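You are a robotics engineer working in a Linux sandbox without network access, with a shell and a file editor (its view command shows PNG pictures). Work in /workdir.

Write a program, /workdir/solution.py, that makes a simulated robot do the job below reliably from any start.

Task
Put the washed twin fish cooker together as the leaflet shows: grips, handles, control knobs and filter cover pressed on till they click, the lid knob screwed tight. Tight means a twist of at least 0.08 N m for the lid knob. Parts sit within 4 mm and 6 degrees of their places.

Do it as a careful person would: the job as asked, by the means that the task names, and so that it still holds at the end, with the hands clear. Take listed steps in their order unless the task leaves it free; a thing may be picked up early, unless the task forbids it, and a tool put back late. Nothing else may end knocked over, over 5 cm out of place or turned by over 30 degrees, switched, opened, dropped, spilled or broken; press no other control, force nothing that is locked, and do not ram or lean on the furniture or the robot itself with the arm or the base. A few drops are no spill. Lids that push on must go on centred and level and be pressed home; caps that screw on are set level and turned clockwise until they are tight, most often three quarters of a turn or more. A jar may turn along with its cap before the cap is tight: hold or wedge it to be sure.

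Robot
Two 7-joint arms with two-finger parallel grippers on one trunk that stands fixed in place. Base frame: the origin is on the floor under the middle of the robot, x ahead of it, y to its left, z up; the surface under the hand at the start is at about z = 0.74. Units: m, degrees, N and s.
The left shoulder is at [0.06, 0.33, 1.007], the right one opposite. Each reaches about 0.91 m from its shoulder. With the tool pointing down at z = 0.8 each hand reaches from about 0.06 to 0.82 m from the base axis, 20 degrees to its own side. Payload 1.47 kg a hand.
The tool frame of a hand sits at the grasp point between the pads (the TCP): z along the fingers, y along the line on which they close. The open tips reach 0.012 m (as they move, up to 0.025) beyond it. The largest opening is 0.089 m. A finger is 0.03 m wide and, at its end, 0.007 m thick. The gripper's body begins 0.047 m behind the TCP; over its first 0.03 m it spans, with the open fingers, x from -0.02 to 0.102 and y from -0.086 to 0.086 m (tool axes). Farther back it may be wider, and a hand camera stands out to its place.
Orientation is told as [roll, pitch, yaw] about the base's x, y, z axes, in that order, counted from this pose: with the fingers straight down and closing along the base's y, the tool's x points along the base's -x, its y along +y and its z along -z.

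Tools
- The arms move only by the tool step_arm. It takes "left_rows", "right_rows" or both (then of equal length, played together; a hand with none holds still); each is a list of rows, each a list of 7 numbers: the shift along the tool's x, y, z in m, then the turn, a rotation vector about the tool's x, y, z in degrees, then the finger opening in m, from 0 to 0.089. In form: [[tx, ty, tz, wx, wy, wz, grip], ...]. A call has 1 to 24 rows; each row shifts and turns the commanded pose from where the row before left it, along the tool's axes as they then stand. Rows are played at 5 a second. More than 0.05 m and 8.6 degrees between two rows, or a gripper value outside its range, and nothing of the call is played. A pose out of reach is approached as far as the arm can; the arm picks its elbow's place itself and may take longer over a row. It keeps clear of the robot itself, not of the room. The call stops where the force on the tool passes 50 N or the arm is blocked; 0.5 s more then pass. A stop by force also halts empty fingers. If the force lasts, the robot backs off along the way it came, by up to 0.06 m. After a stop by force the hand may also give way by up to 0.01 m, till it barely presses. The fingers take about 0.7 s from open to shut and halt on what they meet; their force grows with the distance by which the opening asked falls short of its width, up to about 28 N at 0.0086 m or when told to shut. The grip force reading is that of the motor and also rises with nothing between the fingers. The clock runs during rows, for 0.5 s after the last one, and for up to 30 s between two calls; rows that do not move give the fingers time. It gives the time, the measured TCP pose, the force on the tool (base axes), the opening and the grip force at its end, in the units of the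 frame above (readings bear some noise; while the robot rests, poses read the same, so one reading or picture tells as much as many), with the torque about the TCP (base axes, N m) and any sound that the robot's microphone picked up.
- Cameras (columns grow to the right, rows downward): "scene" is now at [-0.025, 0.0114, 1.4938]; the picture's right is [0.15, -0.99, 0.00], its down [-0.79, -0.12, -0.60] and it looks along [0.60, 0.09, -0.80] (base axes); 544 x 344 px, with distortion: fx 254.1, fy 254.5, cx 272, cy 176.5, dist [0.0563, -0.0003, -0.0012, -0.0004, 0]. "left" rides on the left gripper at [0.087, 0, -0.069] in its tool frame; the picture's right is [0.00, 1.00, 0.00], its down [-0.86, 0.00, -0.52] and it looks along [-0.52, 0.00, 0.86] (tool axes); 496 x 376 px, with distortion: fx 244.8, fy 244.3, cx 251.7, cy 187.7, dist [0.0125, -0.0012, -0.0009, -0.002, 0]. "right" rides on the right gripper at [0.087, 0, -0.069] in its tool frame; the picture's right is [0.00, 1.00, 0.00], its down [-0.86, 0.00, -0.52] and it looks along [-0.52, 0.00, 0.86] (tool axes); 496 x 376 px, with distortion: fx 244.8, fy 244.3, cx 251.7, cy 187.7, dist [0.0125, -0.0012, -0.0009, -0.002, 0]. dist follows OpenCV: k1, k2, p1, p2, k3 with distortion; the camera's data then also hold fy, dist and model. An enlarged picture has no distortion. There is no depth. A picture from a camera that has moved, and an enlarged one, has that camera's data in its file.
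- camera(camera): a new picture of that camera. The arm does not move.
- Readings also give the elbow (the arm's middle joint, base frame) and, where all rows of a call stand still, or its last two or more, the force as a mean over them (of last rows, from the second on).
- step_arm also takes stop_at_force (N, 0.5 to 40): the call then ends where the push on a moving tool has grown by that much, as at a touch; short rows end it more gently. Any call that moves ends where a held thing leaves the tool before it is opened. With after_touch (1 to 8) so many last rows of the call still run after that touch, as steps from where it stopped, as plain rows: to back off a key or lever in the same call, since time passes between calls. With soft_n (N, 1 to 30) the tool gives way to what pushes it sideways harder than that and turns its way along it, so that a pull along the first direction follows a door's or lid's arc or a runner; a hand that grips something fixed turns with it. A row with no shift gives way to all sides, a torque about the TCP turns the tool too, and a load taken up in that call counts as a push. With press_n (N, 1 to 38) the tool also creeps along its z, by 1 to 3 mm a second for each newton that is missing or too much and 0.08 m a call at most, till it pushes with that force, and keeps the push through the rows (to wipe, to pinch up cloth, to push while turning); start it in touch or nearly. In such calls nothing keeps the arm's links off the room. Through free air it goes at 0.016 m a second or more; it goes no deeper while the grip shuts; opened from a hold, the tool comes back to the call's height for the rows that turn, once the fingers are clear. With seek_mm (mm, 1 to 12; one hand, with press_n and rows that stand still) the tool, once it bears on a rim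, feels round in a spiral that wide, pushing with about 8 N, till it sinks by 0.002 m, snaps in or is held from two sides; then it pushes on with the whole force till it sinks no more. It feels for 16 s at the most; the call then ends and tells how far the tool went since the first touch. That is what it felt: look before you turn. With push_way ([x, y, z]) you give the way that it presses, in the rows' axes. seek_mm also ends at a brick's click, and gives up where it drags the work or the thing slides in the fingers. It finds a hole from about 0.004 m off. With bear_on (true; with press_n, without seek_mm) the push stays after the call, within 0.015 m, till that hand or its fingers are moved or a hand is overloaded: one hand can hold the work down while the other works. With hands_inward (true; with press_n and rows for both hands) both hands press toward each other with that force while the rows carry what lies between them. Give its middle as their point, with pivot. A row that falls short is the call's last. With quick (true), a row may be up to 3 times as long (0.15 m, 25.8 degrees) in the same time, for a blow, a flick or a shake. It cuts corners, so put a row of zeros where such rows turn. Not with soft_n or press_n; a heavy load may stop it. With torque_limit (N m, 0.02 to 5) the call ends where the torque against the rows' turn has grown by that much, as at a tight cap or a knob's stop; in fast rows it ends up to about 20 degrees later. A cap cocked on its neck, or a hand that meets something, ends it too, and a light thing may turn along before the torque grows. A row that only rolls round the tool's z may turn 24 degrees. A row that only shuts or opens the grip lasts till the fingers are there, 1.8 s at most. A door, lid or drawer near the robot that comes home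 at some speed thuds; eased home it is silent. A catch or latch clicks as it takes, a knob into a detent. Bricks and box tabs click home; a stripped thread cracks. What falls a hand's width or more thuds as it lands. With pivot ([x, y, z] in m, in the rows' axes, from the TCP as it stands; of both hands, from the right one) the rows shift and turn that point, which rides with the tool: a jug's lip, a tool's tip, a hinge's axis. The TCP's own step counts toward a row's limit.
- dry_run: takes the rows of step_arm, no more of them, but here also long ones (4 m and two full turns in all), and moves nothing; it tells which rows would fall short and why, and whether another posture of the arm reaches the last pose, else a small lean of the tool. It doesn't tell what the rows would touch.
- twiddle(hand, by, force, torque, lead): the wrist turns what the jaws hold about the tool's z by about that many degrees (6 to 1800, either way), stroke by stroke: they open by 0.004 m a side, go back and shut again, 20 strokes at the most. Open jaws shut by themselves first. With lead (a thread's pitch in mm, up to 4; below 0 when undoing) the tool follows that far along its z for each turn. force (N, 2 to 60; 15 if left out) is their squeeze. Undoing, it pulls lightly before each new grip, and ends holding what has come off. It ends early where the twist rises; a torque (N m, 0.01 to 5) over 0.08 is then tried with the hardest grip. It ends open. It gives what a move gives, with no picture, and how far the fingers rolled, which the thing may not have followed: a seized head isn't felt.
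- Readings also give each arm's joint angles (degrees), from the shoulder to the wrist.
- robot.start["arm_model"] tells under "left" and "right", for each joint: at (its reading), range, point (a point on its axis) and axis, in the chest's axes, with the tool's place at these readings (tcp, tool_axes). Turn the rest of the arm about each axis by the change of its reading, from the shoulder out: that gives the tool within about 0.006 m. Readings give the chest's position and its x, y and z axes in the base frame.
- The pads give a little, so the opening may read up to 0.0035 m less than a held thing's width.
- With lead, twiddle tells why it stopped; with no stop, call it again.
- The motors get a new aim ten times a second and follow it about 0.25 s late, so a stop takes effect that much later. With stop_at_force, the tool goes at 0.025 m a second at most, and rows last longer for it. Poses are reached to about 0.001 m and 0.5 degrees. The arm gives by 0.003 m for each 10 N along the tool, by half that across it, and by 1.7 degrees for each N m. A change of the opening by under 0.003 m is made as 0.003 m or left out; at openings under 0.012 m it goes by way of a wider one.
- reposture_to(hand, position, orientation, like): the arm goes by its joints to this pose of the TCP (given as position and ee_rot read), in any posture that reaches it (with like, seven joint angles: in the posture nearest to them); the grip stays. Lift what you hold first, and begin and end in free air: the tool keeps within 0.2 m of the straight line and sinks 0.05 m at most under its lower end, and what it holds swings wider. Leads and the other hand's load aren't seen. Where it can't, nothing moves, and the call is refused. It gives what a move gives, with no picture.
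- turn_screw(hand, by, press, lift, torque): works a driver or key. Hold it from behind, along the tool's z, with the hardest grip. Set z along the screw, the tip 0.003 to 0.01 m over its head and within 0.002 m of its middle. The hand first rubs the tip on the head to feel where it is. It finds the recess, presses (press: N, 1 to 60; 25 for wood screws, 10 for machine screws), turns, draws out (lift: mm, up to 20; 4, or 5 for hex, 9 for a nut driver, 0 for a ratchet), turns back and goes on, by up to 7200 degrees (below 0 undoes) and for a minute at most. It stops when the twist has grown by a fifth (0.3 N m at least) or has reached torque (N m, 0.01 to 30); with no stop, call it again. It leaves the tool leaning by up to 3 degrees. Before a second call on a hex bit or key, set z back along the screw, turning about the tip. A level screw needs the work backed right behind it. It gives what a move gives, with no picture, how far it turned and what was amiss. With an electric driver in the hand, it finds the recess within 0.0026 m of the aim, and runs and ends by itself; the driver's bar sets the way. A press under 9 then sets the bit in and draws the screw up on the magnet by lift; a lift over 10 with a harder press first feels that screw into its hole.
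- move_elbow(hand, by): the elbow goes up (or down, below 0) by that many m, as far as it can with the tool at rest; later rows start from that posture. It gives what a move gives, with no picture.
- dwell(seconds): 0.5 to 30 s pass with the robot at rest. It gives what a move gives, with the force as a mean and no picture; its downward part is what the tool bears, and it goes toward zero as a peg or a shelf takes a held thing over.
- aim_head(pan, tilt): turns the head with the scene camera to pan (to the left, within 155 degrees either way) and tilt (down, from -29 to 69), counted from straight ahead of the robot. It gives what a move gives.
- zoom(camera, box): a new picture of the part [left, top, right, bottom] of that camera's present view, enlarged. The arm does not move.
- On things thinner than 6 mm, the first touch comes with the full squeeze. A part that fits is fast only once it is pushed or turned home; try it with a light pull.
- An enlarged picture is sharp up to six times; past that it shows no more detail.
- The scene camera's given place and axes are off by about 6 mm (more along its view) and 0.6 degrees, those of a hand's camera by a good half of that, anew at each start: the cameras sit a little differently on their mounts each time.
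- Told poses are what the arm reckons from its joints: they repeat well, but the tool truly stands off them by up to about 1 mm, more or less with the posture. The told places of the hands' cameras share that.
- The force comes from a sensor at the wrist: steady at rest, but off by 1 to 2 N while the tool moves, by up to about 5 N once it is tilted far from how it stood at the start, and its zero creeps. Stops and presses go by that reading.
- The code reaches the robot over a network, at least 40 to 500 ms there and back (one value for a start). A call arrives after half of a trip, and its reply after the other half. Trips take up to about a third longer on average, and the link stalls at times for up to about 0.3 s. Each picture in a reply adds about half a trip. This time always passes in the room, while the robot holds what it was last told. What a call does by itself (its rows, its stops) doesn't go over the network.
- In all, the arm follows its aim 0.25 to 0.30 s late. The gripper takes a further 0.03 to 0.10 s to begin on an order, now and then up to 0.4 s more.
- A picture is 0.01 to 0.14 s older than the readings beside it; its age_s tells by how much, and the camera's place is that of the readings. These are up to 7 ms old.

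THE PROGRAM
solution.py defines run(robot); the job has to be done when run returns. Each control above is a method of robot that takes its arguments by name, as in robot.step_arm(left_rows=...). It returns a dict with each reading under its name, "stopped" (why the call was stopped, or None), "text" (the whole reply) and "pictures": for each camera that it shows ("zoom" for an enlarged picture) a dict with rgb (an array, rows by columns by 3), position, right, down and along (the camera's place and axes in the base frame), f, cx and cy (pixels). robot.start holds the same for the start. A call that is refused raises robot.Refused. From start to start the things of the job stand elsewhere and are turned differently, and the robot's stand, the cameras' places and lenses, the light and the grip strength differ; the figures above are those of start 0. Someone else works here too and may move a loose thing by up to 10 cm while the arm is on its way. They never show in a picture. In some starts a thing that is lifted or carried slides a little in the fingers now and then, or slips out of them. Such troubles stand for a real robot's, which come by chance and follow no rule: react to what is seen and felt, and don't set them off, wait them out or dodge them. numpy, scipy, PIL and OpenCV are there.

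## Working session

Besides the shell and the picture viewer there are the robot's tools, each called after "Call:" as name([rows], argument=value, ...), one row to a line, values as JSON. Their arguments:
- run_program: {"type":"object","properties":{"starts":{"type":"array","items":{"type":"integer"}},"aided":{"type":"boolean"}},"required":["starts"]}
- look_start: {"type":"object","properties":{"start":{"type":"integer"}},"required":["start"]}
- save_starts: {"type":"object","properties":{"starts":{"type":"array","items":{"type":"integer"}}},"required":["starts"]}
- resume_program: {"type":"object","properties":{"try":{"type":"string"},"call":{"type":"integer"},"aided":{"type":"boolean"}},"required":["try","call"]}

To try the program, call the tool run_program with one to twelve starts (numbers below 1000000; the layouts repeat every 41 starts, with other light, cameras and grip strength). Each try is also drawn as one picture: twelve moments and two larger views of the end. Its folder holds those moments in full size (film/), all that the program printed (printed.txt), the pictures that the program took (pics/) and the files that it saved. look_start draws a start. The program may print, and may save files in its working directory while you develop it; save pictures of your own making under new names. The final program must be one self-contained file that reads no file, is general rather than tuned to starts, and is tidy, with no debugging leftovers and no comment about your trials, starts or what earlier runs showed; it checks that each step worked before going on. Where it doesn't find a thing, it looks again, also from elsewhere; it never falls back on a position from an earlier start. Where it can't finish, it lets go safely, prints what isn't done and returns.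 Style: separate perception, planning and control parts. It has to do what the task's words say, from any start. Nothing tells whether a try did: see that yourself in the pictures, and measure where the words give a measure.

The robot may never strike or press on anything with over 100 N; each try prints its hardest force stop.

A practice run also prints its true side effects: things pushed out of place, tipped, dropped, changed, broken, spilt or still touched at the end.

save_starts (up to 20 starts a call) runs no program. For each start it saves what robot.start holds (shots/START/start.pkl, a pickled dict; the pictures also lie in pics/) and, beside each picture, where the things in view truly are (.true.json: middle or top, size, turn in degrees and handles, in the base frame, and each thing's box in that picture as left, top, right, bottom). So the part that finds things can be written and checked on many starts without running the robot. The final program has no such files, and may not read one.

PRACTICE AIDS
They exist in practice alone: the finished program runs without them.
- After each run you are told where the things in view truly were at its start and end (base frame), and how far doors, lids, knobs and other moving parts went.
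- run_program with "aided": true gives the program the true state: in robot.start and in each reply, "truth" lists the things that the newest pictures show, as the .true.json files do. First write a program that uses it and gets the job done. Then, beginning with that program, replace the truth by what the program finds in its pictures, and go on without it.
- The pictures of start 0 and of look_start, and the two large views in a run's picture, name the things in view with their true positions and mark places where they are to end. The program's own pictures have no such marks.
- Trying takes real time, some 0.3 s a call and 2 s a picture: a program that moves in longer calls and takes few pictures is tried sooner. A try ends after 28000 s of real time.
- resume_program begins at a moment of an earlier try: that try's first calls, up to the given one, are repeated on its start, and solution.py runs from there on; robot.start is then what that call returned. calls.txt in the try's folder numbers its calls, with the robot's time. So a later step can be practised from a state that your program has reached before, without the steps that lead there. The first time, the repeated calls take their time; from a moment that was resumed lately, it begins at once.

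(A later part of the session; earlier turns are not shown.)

```bash
cd /workdir && cat src/i_job.py
```

```text
# ======================================================================================
# The job
# ======================================================================================


class Crew:
    """The two hands, what is known of the room, and moves along planned routes."""

    def __init__(self, robot):
        self.link, self.scene = Link(robot), Scene()
        self.left = Hand(self.link, "left", (0, 15, -15), (0.41, 0.29, 0.15), 20)
        self.right = Hand(self.link, "right", (30, 44, 17), (0.44, 0.09, 0.55), 90)
        self.planner = Planner(self.scene, [self.left, self.right])

    def route(self, hand, goal):
        router = self.planner.router(hand)
        ways = ([router.skimming] if hand.load and not hand.load.kind.stand else []) + [router.route, router.detour]
        legs = next(filter(None, (way(hand.joints, hand.pose, goal) for way in ways)), None)
        if not legs:
            raise Setback(f"the {hand.side} hand has no safe route")
        return legs

    def go(self, hand, goal):
        hand.travel(self.route(hand, goal))

    def try_to_reach(self, hand, goal, room):
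        """Goes to a pose if there is that much room around it and a plain route to it. Tells whether it did."""
        router = self.planner.router(hand)
        legs = router.clearance(goal, room + 0.01)[0] > room and router.route(hand.joints, hand.pose, goal)
        if legs:
            hand.travel(legs)
        return bool(legs)

    def carry(self, hand, goal):
        """Takes a load to the goal, and feels its way down."""
        *before, descent = self.route(hand, goal)
        hand.travel(before)
        if hand.follow(descent.tools, GENTLE, stop_at_force=6):
            raise Setback(f"the {hand.load.kind.name} met something on its way down")

    def park(self, hand):
        """Takes a hand home. One that is hemmed in feels its way up first."""
        if alike(hand.pose, hand.home, 0.01, 5):
            return
        try:
            self.go(hand, hand.home)
        except Setback:
            hand.move(raised(hand.pose, 0.1), GENTLE, stop_at_force=4)
            self.go(hand, hand.home)

    def make_way_for(self, hand):
        self.park(self.planner.other(hand))


class Lookout:
    """Takes the cameras to where they can see, and keeps the scene up to date."""

    EYES = {"right": [(0.70, -0.04), (0.68, -0.30), (0.42, -0.26)],
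            "left": [(0.42, 0.04), (0.62, 0.25), (0.38, 0.50), (0.60, 0.64), (0.44, 0.78)]}
    EYE_HEIGHT = 1.19
    AREA = (0.1, -0.65), (1.0, 1.05)

    def __init__(self, crew):
        self.crew, self.scene = crew, crew.scene
        self.hunted = set()

    def head_view(self, picture=None):
        picture = picture or self.crew.link.picture("scene")
        return View(picture, Camera(picture, np.eye(4)), np.eye(4))

    def find_table(self):
        views = [self.head_view(self.crew.link.readings["pictures"]["scene"])]
        for pan in (0, -20, 20, 0):
            if self.scene.find_table(views):
                return
            self.crew.link.call("aim_head", pan=pan, tilt=50)
            views.append(self.head_view())
        raise Setback("the table can't be made out")

    def put_eye(self, hand, eye):
        """Takes the hand's camera to a point or near it, looking straight down. Tells whether it can get there."""
        inward = np.array([0, -np.sign(eye[1]), 0])
        for aside, rise in ((0, 0), (0.05, 0), (0, 0.06), (0.1, 0), (0.04, 0.12), (0.16, 0)):
            point = eye + aside * inward + min(rise, max(self.EYE_HEIGHT - eye[2], 0)) * UP
            tool = hand.arm.facing_out(point, 28)
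            if self.crew.try_to_reach(hand, shifted(tool, point - apply(tool, hand.camera.pose[:3, 3])), 0.03):
                return True
        return False

    def view_from(self, hand, eye, points):
        """A whole view straight down from a point and one that is enlarged to the points, if the camera can get there."""
        return [hand.look(), hand.look(points)] if self.put_eye(hand, eye) else []

    def sweep(self, shift=(0, 0, 0)):
        """Views of the whole table."""
        views = []
        for hand in (self.crew.right, self.crew.left):
            self.crew.make_way_for(hand)
            for eye in np.array([(*place, self.EYE_HEIGHT) for place in self.EYES[hand.side]]) + shift:
                views += self.view_from(hand, eye, [(eye[0] + x, eye[1], TABLE_TOP) for x in (-0.19, 0.19)])
        return views

    def survey(self):
        """Finds everything on the table and calibrates the hands' cameras on it."""
        scene, views = self.scene, []
        self.find_table()
        for shift in ((0, 0, 0), (-0.05, 0.06, -0.06), (0.04, 0.1, -0.04)):
            views += self.sweep(shift)
            for hand in self.crew.planner.hands:
                calibrate_on_fingers(hand.camera, [view for view in views if view.camera is hand.camera and view.whole])
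            for view in views:
                view.place()
            scene.survey_table([view for view in views if view.whole])
            scene.find(PARTS, views, *self.AREA, 3 * MM)
            if all(len(scene.all(kind)) == kind.count for kind in PARTS):
                break
        if not scene.all(HOUSING):
            raise Setback("the housing can't be found")
        overview = [view for view in views if view.whole] + [self.head_view()]
        scene.find([WIDE_MAT, NARROW_MAT], overview, (0, -0.8), (1.1, 1.2), 5 * MM)
        scene.find([LEAFLET], overview, (0.55, -0.8), (1.3, 1.2), 5 * MM)
        scene.fixtures = [thing for thing in scene.fixtures if thing.kind is not UNSEEN]
        self.calibrate(views)
        for stand in scene.all(STAND):
            stand.attach(None)

    def calibrate(self, views):
        """Adds views of the housing from all round, and fits the cameras along with the parts."""
        scene, hand, housing = self.scene, self.crew.left, self.scene.all(HOUSING)[0]
        for spin in (-120, -40, 40, 120):
            self.crew.go(hand, hand.arm.facing_out(housing.pose[:3, 3] + 0.26 * UP, 8, spin))
            views.append(hand.look())
        scene.calibrate(views)
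        scene.survey_table([view for view in views if view.whole])

    def check_on(self, hand, thing):
        """Looks for a thing from where the hand is, and hunts for it if it doesn't show well there."""
        hunted, views = thing in self.hunted, [hand.look(), hand.look(thing.corners)]
        askew = hunted and tilt_of(thing.pose) > 5
        score = self.scene.confirm(thing, views) if askew else self.scene.refind(thing, views, 0.12)
        if score < (Scene.LIKELY if hunted else Scene.SURE):
            self.hunt(thing)
        elif hunted and not askew:
            self.scene.tell_twins(thing, views)

    def nearest_hand(self, thing):
        """The hand that is best placed to look at a thing, with the other one out of its way."""
        hand = min(self.crew.planner.hands,
                   key=lambda hand: np.linalg.norm(thing.middle - hand.arm.shoulder) + 0.2 * (hand is self.crew.right))
        self.crew.make_way_for(hand)
        return hand

    def look_round(self, thing, radius):
        """Looks for a thing within a radius from three sides. Returns how well it matches."""
        hand, middle, views = self.nearest_hand(thing), thing.middle, []
        points = np.vstack([thing.corners + (*shift, 0) for shift in circle(radius / 2, count=4)])
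        over = middle + (0.2 + 0.6 * radius + np.ptp(thing.boxes) / 3) * UP + 0.03 * hand.inward(middle)
        for shift in circle(0.07, count=3):
            views += self.view_from(hand, over + (*shift, 0), points)
        return self.scene.refind(thing, views, radius, thing.kind is not HOUSING) if views else 0.0

    def inspect(self, thing):
        """Looks at the sides of a fallen thing, for the mark that tells which way up it lies."""
        hand, views = self.nearest_hand(thing), []
        hand.grip(WIDEST)
        for spin in (-135, -45, 45, 135):
            for back, lean in ((0.08, 0), (0.08, 20), (0.16, 10)):
                tool = hand.arm.facing_out(thing.middle, lean, spin) @ pose((0, 0, -back))
                if self.crew.try_to_reach(hand, tool, 0.02):
                    views.append(hand.look(thing.corners))
                    break
        self.scene.tell_twins(thing, views)

    def hunt(self, thing):
        """Finds a thing that may have fallen or been moved: near where it was, else anywhere on the table."""
        self.hunted.add(thing)
        if self.look_round(thing, 0.16) < Scene.SURE:
            self.scene.refind(thing, self.sweep(), 0.6, thing.kind is not HOUSING)
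        if self.look_round(thing, 0.03) < Scene.LIKELY:
            raise Setback(f"the {thing.kind.name} can't be found")
        if thing.kind.mark:
            self.inspect(thing)

    def oversee(self, hand, thing):
        """Measures the cooker from above, with what lies loose in it and the given part. Returns the views."""
        cooker, views = thing.stack[0], []
        parts = [part for part in self.scene.parts if part.borne_by([cooker])]
        points = np.vstack([part.corners for part in parts])
        over = np.r_[(points.min(0) + points.max(0))[:2] / 2, TABLE_TOP + 0.42]
        inward = hand.inward(over)
        for back, aside in ((0.04, 0.06), (0.15, -0.06)):
            if self.put_eye(hand, over + back * inward + aside * np.cross(UP, inward)):
                views.append(hand.look(points))
                if thing is not cooker and thing.kind not in BULKY:
                    views.append(hand.look(thing.corners))
        if not self.scene.gauge(cooker, views):
            self.hunt(cooker)
            views = self.view_from(hand, np.r_[cooker.middle[:2], over[2]] + 0.08 * inward, thing.corners)
        covered = any(part.kind is LID for part in parts)
        for part in sorted(parts, key=lambda part: len(part.stack)):
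            if part in thing.stack[1:] or (part.kind in FLOATING and not (covered and part.kind is GUARD)):
                self.scene.gauge(part, views)
        return views


class Fitter:
    """Takes the parts to their seats and fastens them."""

    SAG, KNOB_PERCH, THREAD_TURNS, THREAD_PITCH = 2, 1.6 * MM, 2.75, 1.0
    PROBES = np.vstack([np.zeros((2, 2)), circle(1.4, count=6)[[0, 3, 1, 4, 2, 5]]]) * MM

    def __init__(self, crew, lookout):
        self.crew, self.lookout, self.scene, self.planner = crew, lookout, crew.scene, crew.planner
        self.mounted, self.clicked_on, self.fallback = [], [], None
        self.doubted, self.unseated = set(), set()

    def mount(self, step):
        """Does one step of the leaflet, with whichever of the like parts is nearest and gives least trouble."""
        base = [thing for thing in self.scene.all(HOUSING) + self.mounted if thing.kind is step.base][step.which]
        troubles = {thing: 0 for thing in self.scene.all(step.part) if thing not in self.mounted}
        if not troubles:
            raise Setback(f"the {step.part.name} can't be found")
        moves, shoulder = 0, self.crew.left.arm.shoulder
        while not any(thing in self.mounted for thing in troubles):
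            thing = min(troubles, key=lambda thing: np.linalg.norm(thing.middle - shoulder) + troubles[thing] // 2)
            if moves > 9:
                raise Setback(f"the {thing.kind.name} doesn't get to its seat")
            try:
                moves += self.advance(thing, step, base, moves < 2)
            except Setback:
                troubles[thing] += 1
                self.recover()
                if sum(troubles.values()) > 7:
                    raise
                self.look_again(thing, base)
        with contextlib.suppress(Setback):
            self.true_up()

    def advance(self, thing, step, base, choosy):
        """Makes one transfer, unless the thing isn't where the plan has it. Returns how much of a move that was."""
        seat = base.pose @ pose(np.array(step.seat) * MM)
        leeway = 0 if thing in self.unseated else 12 * MM
        place = raised(thing.kind.turned_like(thing.pose, seat), -np.clip(thing.pose[2, 3] - seat[2, 3], 0, leeway))
        if step.joint == RESTS and alike(place, seat, 4 * MM, 5):
            thing.attach(base)
            self.accept(thing, step)
            return 1
        plan = self.planner.transfer(thing, step, seat, choosy)
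        if isinstance(plan, Nudge):
            self.nudge(plan, thing)
            return 1
        thing.seat = inverse(base.pose) @ raised(plan.place, -step.drop * MM)
        if not self.take(plan, thing):
            return 0.3
        if plan.taken_by:
            plan = self.pass_on(plan, thing, step, seat)
        if plan.final:
            self.install(plan, thing, step, base)
        else:
            self.put_down(plan, thing)
        return 1

    def nudge(self, plan, thing):
        """Pushes a thing, no harder than it takes to slide it, and finds it anew."""
        hand = plan.hand
        self.crew.make_way_for(hand)
        hand.grip(0)
        self.crew.go(hand, raised(plan.start, Planner.HOVER))
        if not hand.move(plan.start, GENTLE, stop_at_force=3):
            hand.move(plan.end, GENTLE, stop_at_force=9 if thing.kind in BULKY else 4)
            thing.pose = shifted(thing.pose, (hand.pose - plan.start)[:3, 3] * (0.8, 0.8, 0))
        hand.move(raised(hand.pose, Planner.HOVER))
        thing.failed.clear()
        self.lookout.hunt(thing)

    def recover(self):
        """Leaves both hands empty, with what they held back where it came from or else on what is below."""
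        for hand in self.planner.hands:
            if hand.load and hand.clamps and hand is self.fallback.hand:
                with contextlib.suppress(Setback):
                    self.put_down(self.fallback, hand.load)
            if hand.load and hand.clamps:
                with contextlib.suppress(Setback):
                    hand.move(raised(hand.pose, TABLE_TOP - 0.02 - hand.load.bottom), GENTLE, stop_at_force=4)
            thing, opening = hand.load, hand.width + 0.008
            if thing and hand.clamps:
                opening = max(opening, self.fallback.opening)
            if thing or hand.clamps:
                hand.hold(None)
                hand.grip(opening)
            if thing:
                self.scene.let_fall(thing)

    def look_again(self, thing, base):
        """Finds the cooker and a loose thing anew."""
        with contextlib.suppress(Setback):
            self.crew.make_way_for(self.crew.left)
            self.lookout.oversee(self.crew.left, base)
        if thing.base is None:
            with contextlib.suppress(Setback):
                self.lookout.hunt(thing)

    @staticmethod
    def holds(plan):
        """Whether the fingers are as far apart as the grasp is wide."""
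        least = plan.grasp.pinch.width * MM
        return max(least - 4 * MM, least / 2) < plan.hand.width < plan.grasp.width + 3 * MM

    def take(self, plan, thing):
        """Grips the thing. False if it isn't where the plan has it."""
        hand, planned = plan.hand, thing.pose
        hover = plan.grasp.hold @ pose((0, 0, -Planner.HOVER))
        self.crew.make_way_for(hand)
        if hand.pose[2, 3] > 0.95:
            hand.grip(plan.opening)
        self.crew.go(hand, planned @ hover)
        hand.grip(plan.opening)
        self.lookout.check_on(hand, thing)
        if not (alike(thing.pose, planned, 5 * MM, 8) and alike(hand.pose, planned @ hover, 0.01, 5)):
            return False
        hand.move(thing.pose @ hover)
        self.close_on(plan, thing)
        self.fallback = Transfer(hand, plan.grasp, plan.opening, thing.pose)
        self.unseated.discard(thing)
        if plan.grasp.pinch.slant:
            thing.pose = thing.pose @ about_flange(plan.grasp, self.SAG)
            hand.gripped = thing.offset
        return True

    def close_on(self, plan, thing):
        hand, goal = plan.hand, thing.pose @ plan.grasp.hold
        hand.move(goal, GENTLE, stop_at_force=6)
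        if alike(hand.pose, goal, 3 * MM, 3):
            hand.grip(0)
            if self.holds(plan):
                return hand.hold(thing)
            hand.grip(plan.opening)
        thing.failed.append(plan.grasp.hold)
        raise Setback(f"the fingers missed the {thing.kind.name}")

    def check_load(self, plan, *views):
        """Checks that the hand still holds its load, and measures how it sits in the fingers."""
        if not self.holds(plan):
            raise Setback(f"the {plan.hand.load.kind.name} has slipped")
        self.scene.gauge_load(plan.hand, views)

    def release(self, plan, thing, base=None):
        hand = plan.hand
        hand.grip(min(plan.opening, plan.grasp.width + 8 * MM))
        hand.hold(None)
        thing.attach(base)
        hand.back_off(Planner.HOVER)

    def put_down(self, plan, thing):
        hand = plan.hand
        self.crew.carry(hand, raised(plan.place, 0.02) @ inverse(thing.offset))
        self.check_load(plan, hand.look(thing.corners))
        hand.move(raised(plan.place, 0.012) @ inverse(thing.offset), GENTLE, stop_at_force=5)
        if not hand.move(raised(hand.pose, -0.025), CREEP, stop_at_force=4):
            raise Setback(f"nothing bears the {thing.kind.name}")
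        self.release(plan, thing)
        thing.pose = pose((*thing.pose[:2, 3], plan.place[2, 3]), plan.place[:3, :3])
        self.scene.let_fall(thing)
        thing.failed.clear()

    def pass_on(self, plan, thing, step, seat):
        """Passes the thing to the other hand. Returns that hand's transfer."""
        giver, taker, take = plan.hand, self.planner.other(plan.hand), plan.taken_by
        taking = Transfer(taker, take, take.width + 0.012, plan.place)
        self.crew.go(giver, plan.place @ inverse(thing.offset))
        self.check_load(plan, giver.look(thing.corners))
        taker.grip(taking.opening)
        for back in (0.1, Planner.HOVER):
            self.crew.go(taker, thing.pose @ take.hold @ pose((0, 0, -back)))
            view = taker.look(thing.corners)
            view.blockers.append((gripper_boxes(giver.width), giver.pose))
            fit({thing: doubt_at_pads(thing.pose, thing.pose @ take.hold, take.width, (2, 2, 0.2), (1, 1, 2))},
                [view], self.scene.parts, WIDE)
        taker.move(thing.pose @ take.hold @ pose((0, 0, -Planner.HOVER)))
        self.close_on(taking, thing)
        giver.grip(plan.grasp.width + 0.012)
        giver.hold(None)
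        giver.back_off(0.1)
        self.crew.park(giver)
        picks = [(0, take, taking.opening)]
        onward = (self.planner.standing(taker, thing, picks, step, self.planner.seatings(thing, step, seat))
                  or self.planner.staging(taker, thing, picks, np.eye(4), grasps_of(thing.kind)))
        if not onward:
            raise Setback(f"there is no room to stand the {thing.kind.name}")
        self.fallback = onward
        return onward

    def install(self, plan, thing, step, base):
        self.crew.link.clicked = False
        self.bring(plan, thing, step, base)
        (self.sink if plan.grasp.pinch.slant else self.land)(plan, thing, step, base)
        if thing.kind.pointer:
            self.point(plan.hand, thing, base.pose @ thing.seat)
        if step.joint == SCREWS:
            self.screw(plan, thing)
        for force in (24, 28):
            if step.joint == CLICKS and not self.crew.link.clicked:
                plan.hand.press(force)
        self.release(plan, thing, base)
        if step.joint == CLICKS and not self.crew.link.clicked:
            self.push_home(plan, thing, base)
        self.accept(thing, step)

    def aim(self, plan, thing, base, height):
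        """Looks at the held thing and, unless that hides it, at its base.

        Returns the tool's pose that has the thing at a height over its seat, and whether the base is in doubt.
        """
        views, overseen = [plan.hand.look(np.vstack([base.corners, thing.corners]))], base.pose
        if thing.kind.pointer:
            views.append(plan.hand.look(thing.corners))
        self.check_load(plan, *views)
        missed = thing.kind not in BULKY and base.kind is not BASKET and not self.scene.gauge(base, views, False)
        seat, base.pose = base.pose @ thing.seat, overseen
        return raised(seat, height) @ inverse(thing.offset), missed

    def glance(self, plan, thing, base):
        """Measures the base anew, from where the held thing is out of the way."""
        hand, views = plan.hand, []
        start = hand.pose
        for aside in (-0.028, 0.028):
            with contextlib.suppress(Setback):
                self.crew.go(hand, raised(start, 0.06) @ pose((0, aside, 0)))
                views.append(hand.look(base.corners))
                views[-1].blockers.append((thing.boxes, thing.pose))
        self.scene.gauge(base, views)
        self.crew.carry(hand, start)

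    def bring(self, plan, thing, step, base):
        """Carries the thing to just over its seat."""
        hand, height = plan.hand, step.hover + step.drop * MM
        goal = raised(base.pose @ thing.seat, height) @ inverse(thing.offset)
        for _ in range(3):
            *before, descent = self.crew.route(hand, goal)
            hand.travel(before)
            planned, (goal, missed) = goal, self.aim(plan, thing, base, height)
            if missed and thing not in self.doubted:
                self.doubted.add(thing)
                raise Setback(f"the {base.kind.name} isn't where it was")
            if alike(goal, planned, 0.01, 6):
                break
        path = goal @ inverse(planned) @ descent.tools
        hand.move(path[0])
        if hand.follow(path, GENTLE, stop_at_force=6):
            raise Setback(f"the {thing.kind.name} met something on its way in")

    def land(self, plan, thing, step, base):
        """Lines the thing up and lowers it into its seat. A floating base would follow a search, so it is probed."""
        hand, firm = plan.hand, base.kind not in FLOATING
        for number, probe in enumerate(self.PROBES[:4] if firm else self.PROBES):
            if number % 3 == 1 and thing.kind not in BULKY:
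                self.glance(plan, thing, base)
            for _ in range(3):
                goal = shifted(self.aim(plan, thing, base, step.hover + step.drop * MM)[0], (*probe, 0))
                settled = alike(hand.pose, goal, 1.5 * MM, 1)
                hand.move(goal, GENTLE, stop_at_force=6)
                if settled:
                    break
            if self.lower(hand, thing, step, base, 4, firm):
                return
        raise Setback(f"the {thing.kind.name} doesn't go in")

    def sink(self, plan, thing, step, base):
        """Rolls a slanted pinch upright, with the thing partly in its base, and lowers it the rest of the way."""
        hand, place = plan.hand, thing.pose
        holds = place @ rolled_holds(plan.grasp)
        hand.follow(holds, GENTLE)
        thing.pose = place
        if not any(self.lower(hand, thing, step, base, 7, True) for _ in range(3)):
            hand.follow(holds[::-1], GENTLE)
            thing.pose = place
            raise Setback(f"the {thing.kind.name} doesn't go in")

    def lower(self, hand, thing, step, base, force, search):
        """Lowers the thing till it bears. Unless it has passed the entry of its seat, lifts it again and says so."""
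        def height():
            return thing.pose[2, 3] - (base.pose @ thing.seat)[2, 3]

        inside = (step.entry - max(2, 0.35 * (step.entry - step.drop))) * MM
        bears = hand.move(raised(hand.pose, -height() - 0.012), CREEP, stop_at_force=force)
        if search and height() > inside:
            hand.press(8, 0, seek_mm=5)
        if bears and -6 * MM < height() < inside:
            return True
        hand.move(raised(hand.pose, step.hover + step.drop * MM - height()), GENTLE)
        return False

    def point(self, hand, knob, seat):
        """Turns a knob that has landed on its shaft till it points as its seat does."""
        for _ in range(3):
            knob.pose = flat(*knob.pose[:2, 3], seat[2, 3] + self.KNOB_PERCH, yaw_of(knob.pose))
            views = [hand.look(knob.corners)]
            fit({knob: doubt(1, 0.3, 0.1, 0.1)}, views, self.scene.parts, NARROW)
            turn_to_pointer(knob, views, self.scene.parts)
            error = yaw_of(inverse(knob.pose) @ seat)
            if not 1.5 < abs(error) < 20:
                break
            hand.move(about(knob.pose[:3, 3], turn(UP, error)) @ hand.pose, CREEP, stop_at_force=6)

    def true_up(self):
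        """Shifts the parts that lie loose in the cooker to the middles of their seats, as far as they can be gripped."""
        for part in self.mounted:
            group = [part] + [thing for thing in self.clicked_on if thing.base is part]
            for slack in (1.8, 2.5, 2.8) if part.kind in FLOATING else ():
                if all(alike(thing.pose, thing.due, slack * MM, slack) for thing in group):
                    break
                way = None if self.laden(part) else self.planner.regrip(group)
                if way:
                    self.shift(part, *way)

    def laden(self, part):
        """Whether a part that was set on later keeps this one from being shifted."""
        later = self.mounted[self.mounted.index(part) + 1:]
        return part.kind in (POT, GUARD) and any(thing.kind is BASKET for thing in later)

    def shift(self, part, thing, hold, opening):
        """Grips a thing that is the part or is fast on it, and slides it to where it is due."""
        hand = self.crew.left
        hand.grip(opening)
        self.crew.go(hand, thing.pose @ hold @ pose((0, 0, -Planner.HOVER)))
        if not hand.move(thing.pose @ hold, GENTLE, stop_at_force=5):
            hand.grip(0)
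            before = hand.pose
            goal, lift = thing.due @ inverse(thing.pose) @ before, 0 if part.kind is POT else 2 * MM
            hand.follow([raised(before, lift), raised(goal, lift)], CREEP, stop_at_force=9)
            hand.move(goal, CREEP, stop_at_force=9)
            part.pose = hand.pose @ inverse(before) @ part.pose
            hand.grip(opening)
        hand.back_off(Planner.HOVER)
        self.lookout.oversee(hand, thing)

    def push_home(self, plan, thing, base):
        """Presses a thing that sits on its seat with the fingertips, till it clicks."""
        hand, pinch = plan.hand, plan.grasp.pinch
        top = apply(base.pose @ thing.seat, (np.array(pinch.centre) + pinch.height / 2 * UP) * MM)
        tool = pose(top, hand.pose[:3, :3]) @ pose((0, 0, -tip_reach(0)))
        hand.grip(0)
        hand.move(raised(tool, 0.015))
        hand.move(raised(tool, -0.003), CREEP, stop_at_force=4)
        for force in (28, 36):
            if not self.crew.link.clicked:
                hand.press(force)
        hand.move(raised(tool, Planner.HOVER))
        if not self.crew.link.clicked:
            thing.attach(None)
            raise Setback(f"the {thing.kind.name} doesn't click")

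    def screw(self, plan, thing):
        """Turns the thing clockwise till it is tight. If that comes too soon, it has caught askew and is undone."""
        hand, total, tight = plan.hand, 0, False
        hand.press(4)
        for _ in range(4):
            if not tight:
                angle, tight = hand.twiddle(720, 0.13, self.THREAD_PITCH)
                total += angle
        if not (tight and total > self.THREAD_TURNS * 360):
            hand.twiddle(-min(total + 360, 1800), 0.5, -self.THREAD_PITCH)
            hand.grip(0)
            raise Setback(f"the {thing.kind.name} doesn't get tight on its seat")

    def accept(self, thing, step):
        """Checks that the thing that has been let go sits in its seat, and counts it as mounted."""
        thing.offset = thing.seat = pose(np.array(step.seat) * MM)
        views = self.lookout.oversee(self.crew.left, thing)
        if step.joint == RESTS and not self.scene.sits(thing, views, step.drop * MM):
            thing.attach(None)
            self.unseated.add(thing)
            raise Setback(f"the {thing.kind.name} doesn't sit in its seat")
        self.mounted.append(thing)
        if step.joint == CLICKS:
            self.clicked_on.append(thing)


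def run(robot):
    crew = Crew(robot)
    lookout = Lookout(crew)
    fitter = Fitter(crew, lookout)
    try:
        lookout.survey()
        for step in STEPS:
            fitter.mount(step)
    except (Setback, robot.Refused) as trouble:
        fitter.recover()
        print(f"Stopped: {trouble}. Not mounted:", ", ".join(step.part.name for step in STEPS[len(fitter.mounted):]))
    for hand in (crew.left, crew.right):
        with contextlib.suppress(Setback):
            crew.park(hand)
```

```bash
cd /workdir && cat src/e_search.py
```

```text
class Chart:
    """Views laid onto level planes over a patch of the room and averaged, for matching outlines seen from above."""

    def __init__(self, views, low, high, cell):
        self.views, self.low, self.cell = views, np.array(low, float), cell
        self.shape = tuple(fft.next_fast_len(int(n)) for n in (np.array(high) - low) / cell)
        self.features = [self._features(view) for view in views]
        self.spectra = {}

    def _features(self, view):
        """For each pixel the doubled heading of its edge and its colour classes, times its weight, and the weight."""
        cell = self.cell * view.f / (view.eye[2] - MAT_TOP)
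        image = cv2.GaussianBlur(view.smooth, (0, 0), max(0.3 * cell - 0.5, 0.1))
        slopes = np.stack([cv2.Sobel(image, -1, *order) for order in ((1, 0), (0, 1))], -1) / 8
        energy = (slopes ** 2).sum(-1)
        level = unit(view.gradient(np.indices(view.size).T[:, :, None], slopes)[..., :2]) @ (1, 1j)
        edges = (level ** 2 * energy).mean(2) / (energy.mean(2) + max(0.7, 4 * np.median(energy)))
        weight = np.zeros(view.size[::-1], np.float32)
        weight[3:-3, 3:-3] = 1
        for boxes, place in view.blockers:
            for pixels, depths in zip(*view.project(apply(place, corners(boxes)))):
                if depths.min() > 0.01:
                    cv2.fillConvexPoly(weight, cv2.convexHull(pixels.astype(np.int32)), 0)
        rays = unit(np.dstack([np.indices(view.size).T - view.centre, np.full_like(weight, view.f)]))
        weight = cv2.erode(weight, np.ones((7, 7))) * np.maximum(-rays @ view.pose[2, :3], 0) ** 3
        layers = np.dstack([2.5 * edges.real, 2.5 * edges.imag, colour_classes(view.rgb, view.white), np.ones_like(weight)])
        return cv2.GaussianBlur((layers * weight[..., None]).astype(np.float32), (0, 0), 0.8 * cell)

    def level(self, z):
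        """The mean features on the plane at that height: edges first, then the colour classes."""
        total = 0
        for view, features in zip(self.views, self.features):
            to_room = np.array([[0, self.cell, self.low[0]], [self.cell, 0, self.low[1]], [0, 0, z]])
            to_room[:, 2] -= view.eye
            warp = view.pinhole @ view.pose[:3, :3].T @ to_room
            total = total + cv2.warpPerspective(features, warp, self.shape[::-1], flags=cv2.INTER_LINEAR | cv2.WARP_INVERSE_MAP)
        mean = total[..., :-1] / (total[..., -1:] + 0.1)
        return [mean[..., 0] + 1j * mean[..., 1], *mean[..., 2:].transpose(2, 0, 1)]

    def matches(self, kind, rest, floor):
        """Matches (score, pose) for a kind of thing that lies in a given way at a given height, the best first."""
        points, weights, layers = template(kind.shape, rest)
        heights = MAT_TOP + np.round((points[:, 2] + floor - MAT_TOP) / (8 * MM)) * 8 * MM
        radius = np.linalg.norm(points[:, :2], axis=1).max()
        span = kind.yaws or (0, kind.period if abs(rest[2, 2]) > 0.99 else 360)
        yaws = np.arange(*span, min(np.degrees(1.7 * self.cell / radius), 12))
        best, best_yaw = np.full(self.shape, -np.inf), np.zeros(self.shape)
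        for yaw in yaws:
            spin = np.exp(1j * np.radians(yaw))
            cells = points[:, :2] @ (1, 1j) * spin / self.cell
            cells = np.round([cells.real, cells.imag]).astype(int) % np.array(self.shape)[:, None]
            spectrum = 0
            for z, layer in set(zip(heights, layers)):
                chosen = (heights == z) & (layers == layer)
                stamp = np.zeros(self.shape, np.complex64)
                np.add.at(stamp, tuple(cells[:, chosen]), weights[chosen] * (1 if layer else spin ** 2))
                if (z, layer) not in self.spectra:
                    self.spectra[z, layer] = fft.fft2(self.level(z)[layer])
                spectrum = spectrum + self.spectra[z, layer] * fft.fft2(stamp).conj()
            score = fft.ifft2(spectrum).real
            best_yaw[score > best], best = yaw, np.maximum(best, score)
        peaks = np.argwhere(best == cv2.dilate(best, np.ones((7, 7))))
        peaks = peaks[np.argsort(-best[tuple(peaks.T)])[:60]]
        return [(best[tuple(peak)], flat(*(self.low + peak * self.cell), floor, best_yaw[tuple(peak)]) @ rest) for peak in peaks]


def resting(kind, roll, pitch=0):
    """The pose of a thing that lies turned about its x and y axes, with its lowest point at height 0."""
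    rotation = tumbled(roll, pitch)
    return pose(-UP * (corners(kind.shape.boxes) @ rotation[2]).min(), rotation)


def template(shape, rest):
    """The edge points and spots that show from above, their weights and their layers in a chart."""
    points, weights = [], []
    for eye in itertools.product((-0.08, 0.08), (-0.08, 0.08), (0.6,)):
        rows, local = showing_edges(shape, apply(inverse(rest), eye))[:2]
        points.append(apply(rest, local))
        weights.append(-((rows[:, 3:6] @ rest[:2, :3].T @ (1, 1j)) ** 2))
    points, weights = np.vstack(points), np.concatenate(weights)
    bands = np.round(points[:, 2] / 0.015).astype(int)
    keep = np.bincount(bands - bands.min(), np.abs(weights))[bands - bands.min()] > 0.015 * np.abs(weights).sum()
    points, weights = points[keep], weights[keep] / np.abs(weights[keep]).sum()
    spots = np.full(len(shape.spots), 0.5 / max(len(shape.spots), 1))
    return (np.vstack([points, apply(rest, shape.spots)]), np.r_[weights, spots],
            np.r_[np.zeros(len(points), int), 1 + shape.colours])


def best_views(thing, views, count):
    """The views that show the thing largest, one for each place of a camera."""
    def size(view):
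        return view.shows(thing.corners).mean() * view.f / np.linalg.norm(thing.middle - view.eye)
    chosen = []
    for view in sorted(views, key=size, reverse=True):
        if len(chosen) < count and size(view) > 0 and all(np.linalg.norm(view.eye - v.eye) > 0.01 for v in chosen):
            chosen.append(view)
    return chosen


def in_sight(thing, views):
    """1 if a thing lies within the views, less if too much of it is outside for a match to mean much."""
    return ramp(np.any([view.shows(thing.corners) for view in views], 0).mean(), 0.3, 0.8)


def turn_to_pointer(knob, views, things):
    """Turns a knob's pose to the line on its top."""
    angles = np.arange(0, 360, 2)
    sines, cosines = np.sin(np.radians(angles)), np.cos(np.radians(angles))
    local = np.array([np.c_[r * sines, -r * cosines, np.full(len(angles), 17.2)] for r in range(5, 12)])
    points, total = apply(knob.pose, local * MM), np.zeros(len(angles))
    for view in views:
        colours = view.sample(view.smooth, view.project(points)[0])
        sides = [np.roll(colours, steps, 1) - colours for steps in (-11, 11)]
        ridge = np.sqrt(np.maximum(sides[0] * sides[1], 0)).mean(2)
        shown = view.shows(points.reshape(-1, 3), [thing for thing in things if thing is not knob])
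        total += np.median(ridge * shown.reshape(ridge.shape), 0)
    total = sum(np.roll(total, steps) for steps in range(-3, 4))
    line = Thing(POINTER, knob.pose @ flat(0, 0, 0, angles[total.argmax()]))
    guesses = [(place, doubt(1, 0.1, 0.1, 12), (1.5, 1, 1, 0.7), 0 if place is line.pose else 0.1)
               for place in (line.pose, *beside(line.pose, 2 * MM))]
    fit_best(line, guesses, views, [])
    knob.pose = knob.pose @ flat(0, 0, 0, yaw_of(inverse(knob.pose) @ line.pose))


def mark_evidence(mark, views, things):
    """Above 0 if the views show the mark, below 0 if they should and don't, 0 if none of them faces it."""
    fit({mark: doubt(0.7, 0.7, 1, 2)}, views, things, (2, 1.5, 1))
    total = 0.0
    for view in views:
        edges = Edges(mark, view, things)
        if len(edges.local) > 3:
            facing = ramp(edges.faces @ unit(apply(inverse(mark.pose), view.eye)), 0.15, 0.6)
            total += facing @ (edges.measure(MM)[3] - 0.3) / len(mark.kind.shape.rows)
    return total


class Scene:
    """What is known about the room: the parts, and the fixtures that are to be left alone."""

    SHOWS, LIKELY, SURE = 0.22, 0.3, 0.45

    def __init__(self):
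        self.parts, self.fixtures = [], []

    def all(self, kind):
        return [thing for thing in self.parts + self.fixtures if thing.kind is kind]

    def space(self, without=None):
        return Space([(thing.boxes, thing.pose) for thing in self.parts + self.fixtures if not thing.borne_by([without])])

    def firm_space(self, without=None):
        """The things that a falling one can't push aside."""
        firm = self.fixtures + [part for part in self.parts if part.stack[0].kind is HOUSING]
        return Space([(thing.boxes, thing.pose) for thing in firm if not thing.borne_by([without])])

    def sinkage(self, thing, place):
        """How far a thing would sink from that place till it bears on something, up to 10 mm."""
        room = self.space(thing).clearance([raised(place, -drop * MM) for drop in range(11)], thing.boxes, 0.01)
        return min(np.cumprod(room[1:] > min(room[0], 0) - 0.2 * MM).sum() * MM, max(thing.lowest(place) - TABLE_TOP, 0))

    def stability(self, thing, place):
        """1 if a thing can lie in that place, 0 if it floats or is sunk.

        It is less than 1 if it leans with nothing to prop it, or would have had to push something aside.
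        """
        level = thing.grounded(thing.kind.at_rest(place), thing.lowest(place))
        room, room_if_level = self.space(thing).clearance([place, level], thing.boxes, 0.01)
        if room < -9 * MM:
            return 0.8 * (self.firm_space(thing).clearance(place, thing.boxes, 0.01)[0] > -9 * MM)
        propped = gap(place, level)[1] < 2 or room_if_level < room - MM
        return (self.sinkage(thing, place) < 6.5 * MM) * (1 if propped else 0.55)

    def on_table(self, points, margin=0.0):
        table = self.all(TABLE)[0]
        return (np.abs(apply(inverse(table.pose), points)[..., :2]) < table.boxes[0, 1, :2] - margin).all(-1)

    def mat_depths(self, points):
        """How far inside the rim of a mat the points lie. Off the mats that is negative."""
        depths = [(mat.boxes[0, 1, :2] - np.abs(apply(inverse(mat.pose), points)[..., :2])).min(-1)
                  for mat in self.all(WIDE_MAT) + self.all(NARROW_MAT)]
        return np.max(depths + [np.full(points.shape[:-1], -1.0)], 0)

    def vacant(self, thing):
        """Whether a thing that seems to be seen is over the table, and not where another is known to be."""
        peers = self.all(thing.kind) if thing.kind.fixed else self.parts
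        bodies = [(other.hull if other.kind is thing.kind else other.boxes, other.pose)
                  for other in peers + self.all(LEAFLET) + self.all(STAND)]
        core = np.linspace((*thing.middle[:2], thing.bottom + 2 * MM), thing.middle, 4)
        return self.on_table(thing.middle) and not (bodies and Space(bodies).distance(core).min() < 0)

    def score(self, thing, support, views):
        """How well a thing matches the views. None can reach into the table."""
        possible = thing.kind.fixed or ramp(thing.bottom, TABLE_TOP - 0.012, TABLE_TOP - 0.005)
        return possible * support * (0.3 + 0.7 * colour_match(thing, views, self.parts))

    def sight(self, kind, chart, views):
        """The best match for a kind of thing that isn't known yet, and its score."""
        best, size = (None, 0.0), np.ptp(kind.shape.boxes[..., :2])
        for angle, floor in itertools.product(kind.rests, kind.floors):
            guesses = (Thing(kind, place) for _, place in chart.matches(kind, resting(kind, angle), floor))
            for thing in itertools.islice(filter(self.vacant, guesses), 4 if size > 0.1 else 8):
                close = best_views(thing, views, 4)
                if kind.fixed:
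                    support = fit({thing: doubt(15, 0.3, 0.05, 3)}, close, self.parts, (14, 12, 9, 6, 4, 3))
                else:
                    support = fit({thing: doubt(6, 6, np.degrees(0.008 / size), 8)}, close, self.parts, (8, *WIDE[:-1]))
                score = self.score(thing, support[thing], close) * (kind.fixed or in_sight(thing, close))
                if score > best[1] and self.vacant(thing):
                    best = thing, score
        return best

    def find(self, kinds, views, low, high, cell):
        """Looks in the views for those things of the kinds that aren't known yet."""
        chart = Chart([view for view in views if view.whole], low, high, cell)
        for kind in kinds:
            for _ in range(kind.count - len(self.all(kind))):
                thing, score = self.sight(kind, chart, views)
                if score > (0.1 if kind.fixed else self.LIKELY):
                    (self.fixtures if kind.fixed else self.parts).append(thing)
                    if kind.stand:
                        self.fixtures.append(Thing(kind.stand, thing.pose))
                        self.fixtures[-1].attach(thing)

    def trace(self, kind, chart, views):
        """Like sight, for a thing that has fallen: it may lie on any face, or lean, on whatever stands there."""
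        space, best = self.space(), (None, 0.0)
        tops = space.tops(chart.low + np.indices(chart.shape).T[::3, ::3] * chart.cell, 0, TABLE_TOP + 0.2)
        levels = np.unique(np.round((tops[(tops > TABLE_TOP - MM) & (tops < TABLE_TOP + 0.2)] - TABLE_TOP) / (8 * MM)))
        groups = [[(attitude, TABLE_TOP + level * 8 * MM) for level in levels]
                  for attitude in [(angle, 0) for angle in kind.rests] + list(kind.tumbles)]
        if kind in BULKY:
            sides = circle(1, count=4)[:2 if kind.period == 180 else 4].round()
            groups += [[(tuple(angle * side), MAT_TOP) for side in sides for angle in angles] for angles in ((8, 16), (25, 35))]
        for group in groups:
            matches = [match for attitude, floor in group for match in chart.matches(kind, resting(kind, *attitude), floor)[:20]]
            places = np.array([place for _, place in sorted(matches, key=lambda match: -match[0])])
            borne = space.clearance(places, kind.shape.boxes, 0.02) < 0.011
            sunk = (self.firm_space() if kind in BULKY else space).clearance(places, kind.shape.boxes, MM) < -7 * MM
            guesses = []
            for place in places[borne & ~sunk]:
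                if len(guesses) < 6 and not any(alike(place, guess.pose, 6 * MM, 20) for guess in guesses):
                    guesses += filter(self.vacant, [Thing(kind, place)])
            for thing in guesses:
                close = best_views(thing, views, 4)
                score = self.measure_fallen(thing, close) * in_sight(thing, close)
                if score > best[1]:
                    best = thing, score
        return best

    def measure_fallen(self, thing, views):
        """Refines the pose of a thing that may lean any way. Returns how well it matches the views."""
        free = doubt(5, 5, 10, 8)
        share = fit({thing: free}, views, self.parts, WIDE)[thing]
        if share > self.SHOWS / 2:
            level = thing.kind.at_rest(thing.pose)
            guesses = [(place, doubt(3, 4, 0.1, 4), WIDE, 0) for place in (level, *beside(level, 3 * MM))]
            guesses += [(place, free, WIDE, 0.1) for place in leaning(thing.pose)] + [(thing.pose, free, NARROW, 0)]
            share = fit_best(thing, guesses, views, self.parts, functools.partial(self.stability, thing))
            share = self.orient(thing, views, share)
        borne = self.stability(thing, thing.pose) > 0
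        score = borne * self.score(thing, share, views) * (1 - showing_through(thing, views, self.parts))
        if score > self.SHOWS:
            thing.pose = raised(thing.pose, -self.sinkage(thing, thing.pose))
            fit({thing: doubt(2, 0.1, 0.1, 0.1)}, views, self.parts, NARROW)
        return score

    def confirm(self, thing, views):
        """Refines the place of a thing whose height and attitude are known. Returns how well it matches the views."""
        fit({thing: doubt(3, 0.5, 1, 3)}, views, self.parts, WIDE)
        return self.score(thing, self.align(thing, views), views)

    def align(self, thing, views):
        """Slides a thing past like edges to the right ones. Returns the share of its edges that is then found."""
        sliding = doubt(3, 0.1, 0.1, 2)
        guesses = [(place, sliding, NARROW, 0.02) for place in beside(thing.pose)]
        return self.orient(thing, views, fit_best(thing, guesses + [(thing.pose, sliding, NARROW, 0)], views, self.parts))

    def tell_twins(self, thing, views):
        """Of the poses in which a fallen thing has the same outline, takes the one that fits where its mark shows."""
        places, others = thing.kind.look_alikes(thing.pose), [part for part in self.parts if part is not thing]
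        if len(places) > 1:
            scores = [mark_evidence(Thing(thing.kind.mark, place), views, others) + 0.02 * place[2, 2] for place in places]
            if max(scores) > scores[0] + 0.08:
                thing.pose = places[np.argmax(scores)]
                self.measure_fallen(thing, views)

    def let_fall(self, thing):
        """Supposes a thing that is no longer held to lie on what is below it."""
        top = self.space(thing).tops(thing.middle[None], 0, thing.bottom)[0]
        thing.pose = thing.kind.at_rest(thing.pose)
        thing.pose = raised(thing.pose, min(max(top, TABLE_TOP) - thing.bottom, 0))

    def lies(self, thing):
        """The ways in which a thing may lie where it is, on a mat, off it or on its rim: (pose, doubt, handicap)."""
        level, middle = thing.kind.at_rest(thing.pose), thing.middle
        points = apply(level, corners(thing.boxes).reshape(-1, 3))
        depths = self.mat_depths(points[points[:, 2] < points[:, 2].min() + 4 * MM])
        result = [(thing.grounded(level, MAT_TOP), doubt(4, 0.2, 0.1, 6), 0.3 * (depths.max() < -5 * MM)),
                  (thing.grounded(level, TABLE_TOP), doubt(4, 0.2, 0.1, 6), 0.3 * (depths.max() > 5 * MM))]
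        if depths.max() > -5 * MM and self.mat_depths(middle) < 5 * MM:
            inward = self.mat_depths(middle + MM * np.eye(3)) - self.mat_depths(middle)
            lean = min(np.degrees(np.arctan2(MAT_TOP - TABLE_TOP, -depths.min())), 30)
            result += [(thing.grounded(place, TABLE_TOP), doubt(4, 0.7, 0.4 * lean, 6), 0.06)
                       for place in (thing.pose, about(middle, turn(np.cross(inward, UP), lean)) @ level)]
        return result

    def measure(self, thing, views, reaches=WIDE):
        """Refines the pose of a loose thing. Returns how well it matches the views."""
        if thing.bottom > MAT_TOP + 0.015:
            return self.confirm(thing, views)
        free = doubt(4, 3, np.degrees(0.005 / np.ptp(thing.boxes[..., :2])), 6)
        fit({thing: free}, views, self.parts, reaches)
        guesses = [(place, its_doubt, reaches, handicap) for place, its_doubt, handicap in self.lies(thing)]
        guesses.append((thing.pose, free, NARROW, 0.35))
        fit_best(thing, guesses, views, self.parts, lambda place: max(self.stability(thing, place), 0.5))
        return self.score(thing, self.align(thing, views), views)

    def orient(self, thing, views, share):
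        """Turns a knob that shows its pointer the right way round. Returns the share of its edges that is then found."""
        if thing.kind.pointer and thing.pose[2, 2] > 0.5:
            turn_to_pointer(thing, views, self.parts)
            return fit({thing: doubt(1, 0.2, 0.1, 0.1)}, views, self.parts, NARROW)[thing]
        return share

    def calibrate(self, views):
        """Fits the cameras of the views, which are known to see their fingers right, along with the parts."""
        for reaches in (WIDE, NARROW):
            doubts = {view.camera: doubt_at_pads(view.camera.pose, np.eye(4), WIDEST, (0.4, 0.4, 0.4), (0.4, 0.4, 0.4))
                      for view in views}
            for part in self.parts:
                self.measure(part, best_views(part, views, 4), reaches)
                if alike(part.pose, part.kind.at_rest(part.pose), MM, 0.5):
                    doubts[part] = doubt(4, 0.3, 0.1, 3)
            fit(doubts, views, self.parts, reaches)

    def find_table(self, views):
        """Lays the table along the far and the right border of the wood, if enough of that shows. Walls stand there."""
        chart, size = Chart(views, (0, -1), (1.4, 1.4), 6 * MM), np.ptp(TABLE.shape.boxes[0], axis=0)
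        wood = chart.level(TABLE_TOP)[1 + WOOD] > 0.35
        xs, ys = (chart.low[i] + chart.cell * np.flatnonzero(wood.sum(1 - i) > 12) for i in (0, 1))
        if len(xs) * chart.cell < 0.85 * size[0] or len(ys) * chart.cell < 0.7 * size[1]:
            return False
        table = Thing(TABLE, flat(xs.max() - size[0] / 2, ys.min() + size[1] / 2, TABLE_TOP - size[2]))
        self.fixtures += [table, Thing(WALL, table.pose), Thing(UNSEEN, table.pose)]
        for fixture in self.fixtures[-2:]:
            fixture.attach(table)
        fit({table: doubt(10, 0.3, 0.05, 1)}, views, [], (14, 12, 9, 6, 4, 3))
        return True

    def survey_table(self, views):
        """Measures the table, and with it the walls, from near by."""
        table = self.all(TABLE)[0]
        places = [table.pose, *beside(table.pose, 0.01), *beside(table.pose, 0.025, 8)]
        fit_best(table, [(place, doubt(25, 0.3, 0.05, 2), (20, 14, 10, 7, 5, 4, 3), 0) for place in places], views, self.parts)

    def refind(self, thing, views, radius, fallen=False):
        """Measures a thing, and looks around it in case that it has been moved. Returns how well it matches."""
        measure, search = (self.measure_fallen, self.trace) if fallen else (self.measure, self.sight)
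        score, everything = measure(thing, best_views(thing, views, 4) if fallen else views), self.parts
        riders = [part for part in self.parts if part.borne_by([thing])]
        size = np.ptp(thing.boxes[..., :2])
        chart = Chart([view for view in views if view.whole], thing.middle[:2] - radius - size,
                      thing.middle[:2] + radius + size, 3 * MM if size + radius > 0.2 else 2 * MM)
        self.parts = [part for part in everything if part not in riders]
        rival, rival_score = search(merged(thing, riders) if len(riders) > 1 else thing.kind, chart, views)
        self.parts = everything
        if rival_score >= self.LIKELY:
            before = thing.pose
            twin = max(thing.kind.look_alikes(rival.pose), key=lambda place: place[:3, 2] @ before[:3, 2])
            unlike = max(ramp(gap(twin, before)[0], 0.01, 0.03), fallen * ramp(abs(tilt_of(twin) - tilt_of(before)), 15, 45))
            if rival_score >= score + 0.1 * unlike:
                thing.pose = thing.kind.turned_like(twin, before)
                rival_score = rival_score if fallen else measure(thing, views)
                thing.pose, score = (thing.pose, rival_score) if rival_score >= score else (before, score)
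        if fallen:
            self.tell_twins(thing, best_views(thing, views, 4))
        return score

    def gauge(self, thing, views, pushed=True):
        """Refines the pose of the cooker or of a part in it, which may have been pushed. Tells whether it shows."""
        before, height = thing.pose, (thing.base.pose @ thing.seat)[2, 3] if thing.base else TABLE_TOP
        place, play = flat(*before[:2, 3], height, yaw_of(before)), (0.1, 0.03)
        guesses = [(place, doubt(1, *play, 0.4), NARROW, 0)]
        if pushed:
            guesses += [(guess, doubt(4, *play, 2), WIDE, 0.08 if guess is place else 0.15) for guess in (place, *beside(place))]
        shows = bool(views) and fit_best(thing, guesses, views, self.parts) > self.SHOWS
        if not shows:
            thing.pose = before
        elif thing.kind.pointer:
            turn_to_pointer(thing, views, self.parts)
        return shows

    def sits(self, thing, views, drop):
        """Whether a gauged part shows in its seat, and isn't caught on the way that it had to drop."""
        guesses = [(thing.pose, doubt(1, 0.1, 0.1, 0.4), NARROW, 0)]
        if drop:
            caught = [raised(thing.pose, drop), *leaning(raised(thing.pose, drop / 2), np.degrees(drop / 0.05))]
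            guesses += [(place, doubt(3, 1, 3, 4), WIDE, 0.25) for place in caught]
        shows = fit_best(thing, guesses, views, self.parts) > self.SHOWS
        return shows and alike(thing.offset, thing.seat, 8 * MM, 8) and (thing.offset - thing.seat)[2, 3] < 3 * MM

    def gauge_load(self, hand, views):
        """Checks whether what a hand holds has slid or tipped between the pads. Returns its share found."""
        load, gripped = hand.load, hand.pose @ hand.gripped
        pads = apply(hand.pose, (0, 0, tip_reach(hand.width) - 0.008))

        def credit(place):
            slide = apply(place @ inverse(gripped), pads) - pads
            return (np.linalg.norm(slide[:2]) < 2.5 * MM) * np.interp(slide[2] / MM, (1, 1.5, 4, 4.5), (1, 0.8, 0.8, 0))

        firm = doubt_at_pads(load.pose, hand.pose, hand.width, (0.1, 0.1, 0.1), (0.1, 0.1, 0.1))
        loose = doubt_at_pads(load.pose, hand.pose, hand.width, (1, 0.5, 2), (1, 4, 1))
        hinge = hand.pose[:3, 0 if load.kind is POT else 1]
        places = [raised(gripped, slide * MM) for slide in (3, 0, -4, -8)]
        places += [about(pads, turn(hinge, angle)) @ gripped for angle in (-5, 5)]
        guesses = [(gripped, firm, NARROW, 0), (load.pose, firm, NARROW, 0.1)] + [(place, loose, WIDE, 0.2) for place in places]
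        share = fit_best(load, guesses, views, self.parts, credit)
        if load.kind.pointer and load.pose[2, 2] > 0.5:
            turn_to_pointer(load, views[-1:], self.parts)
        return share
```

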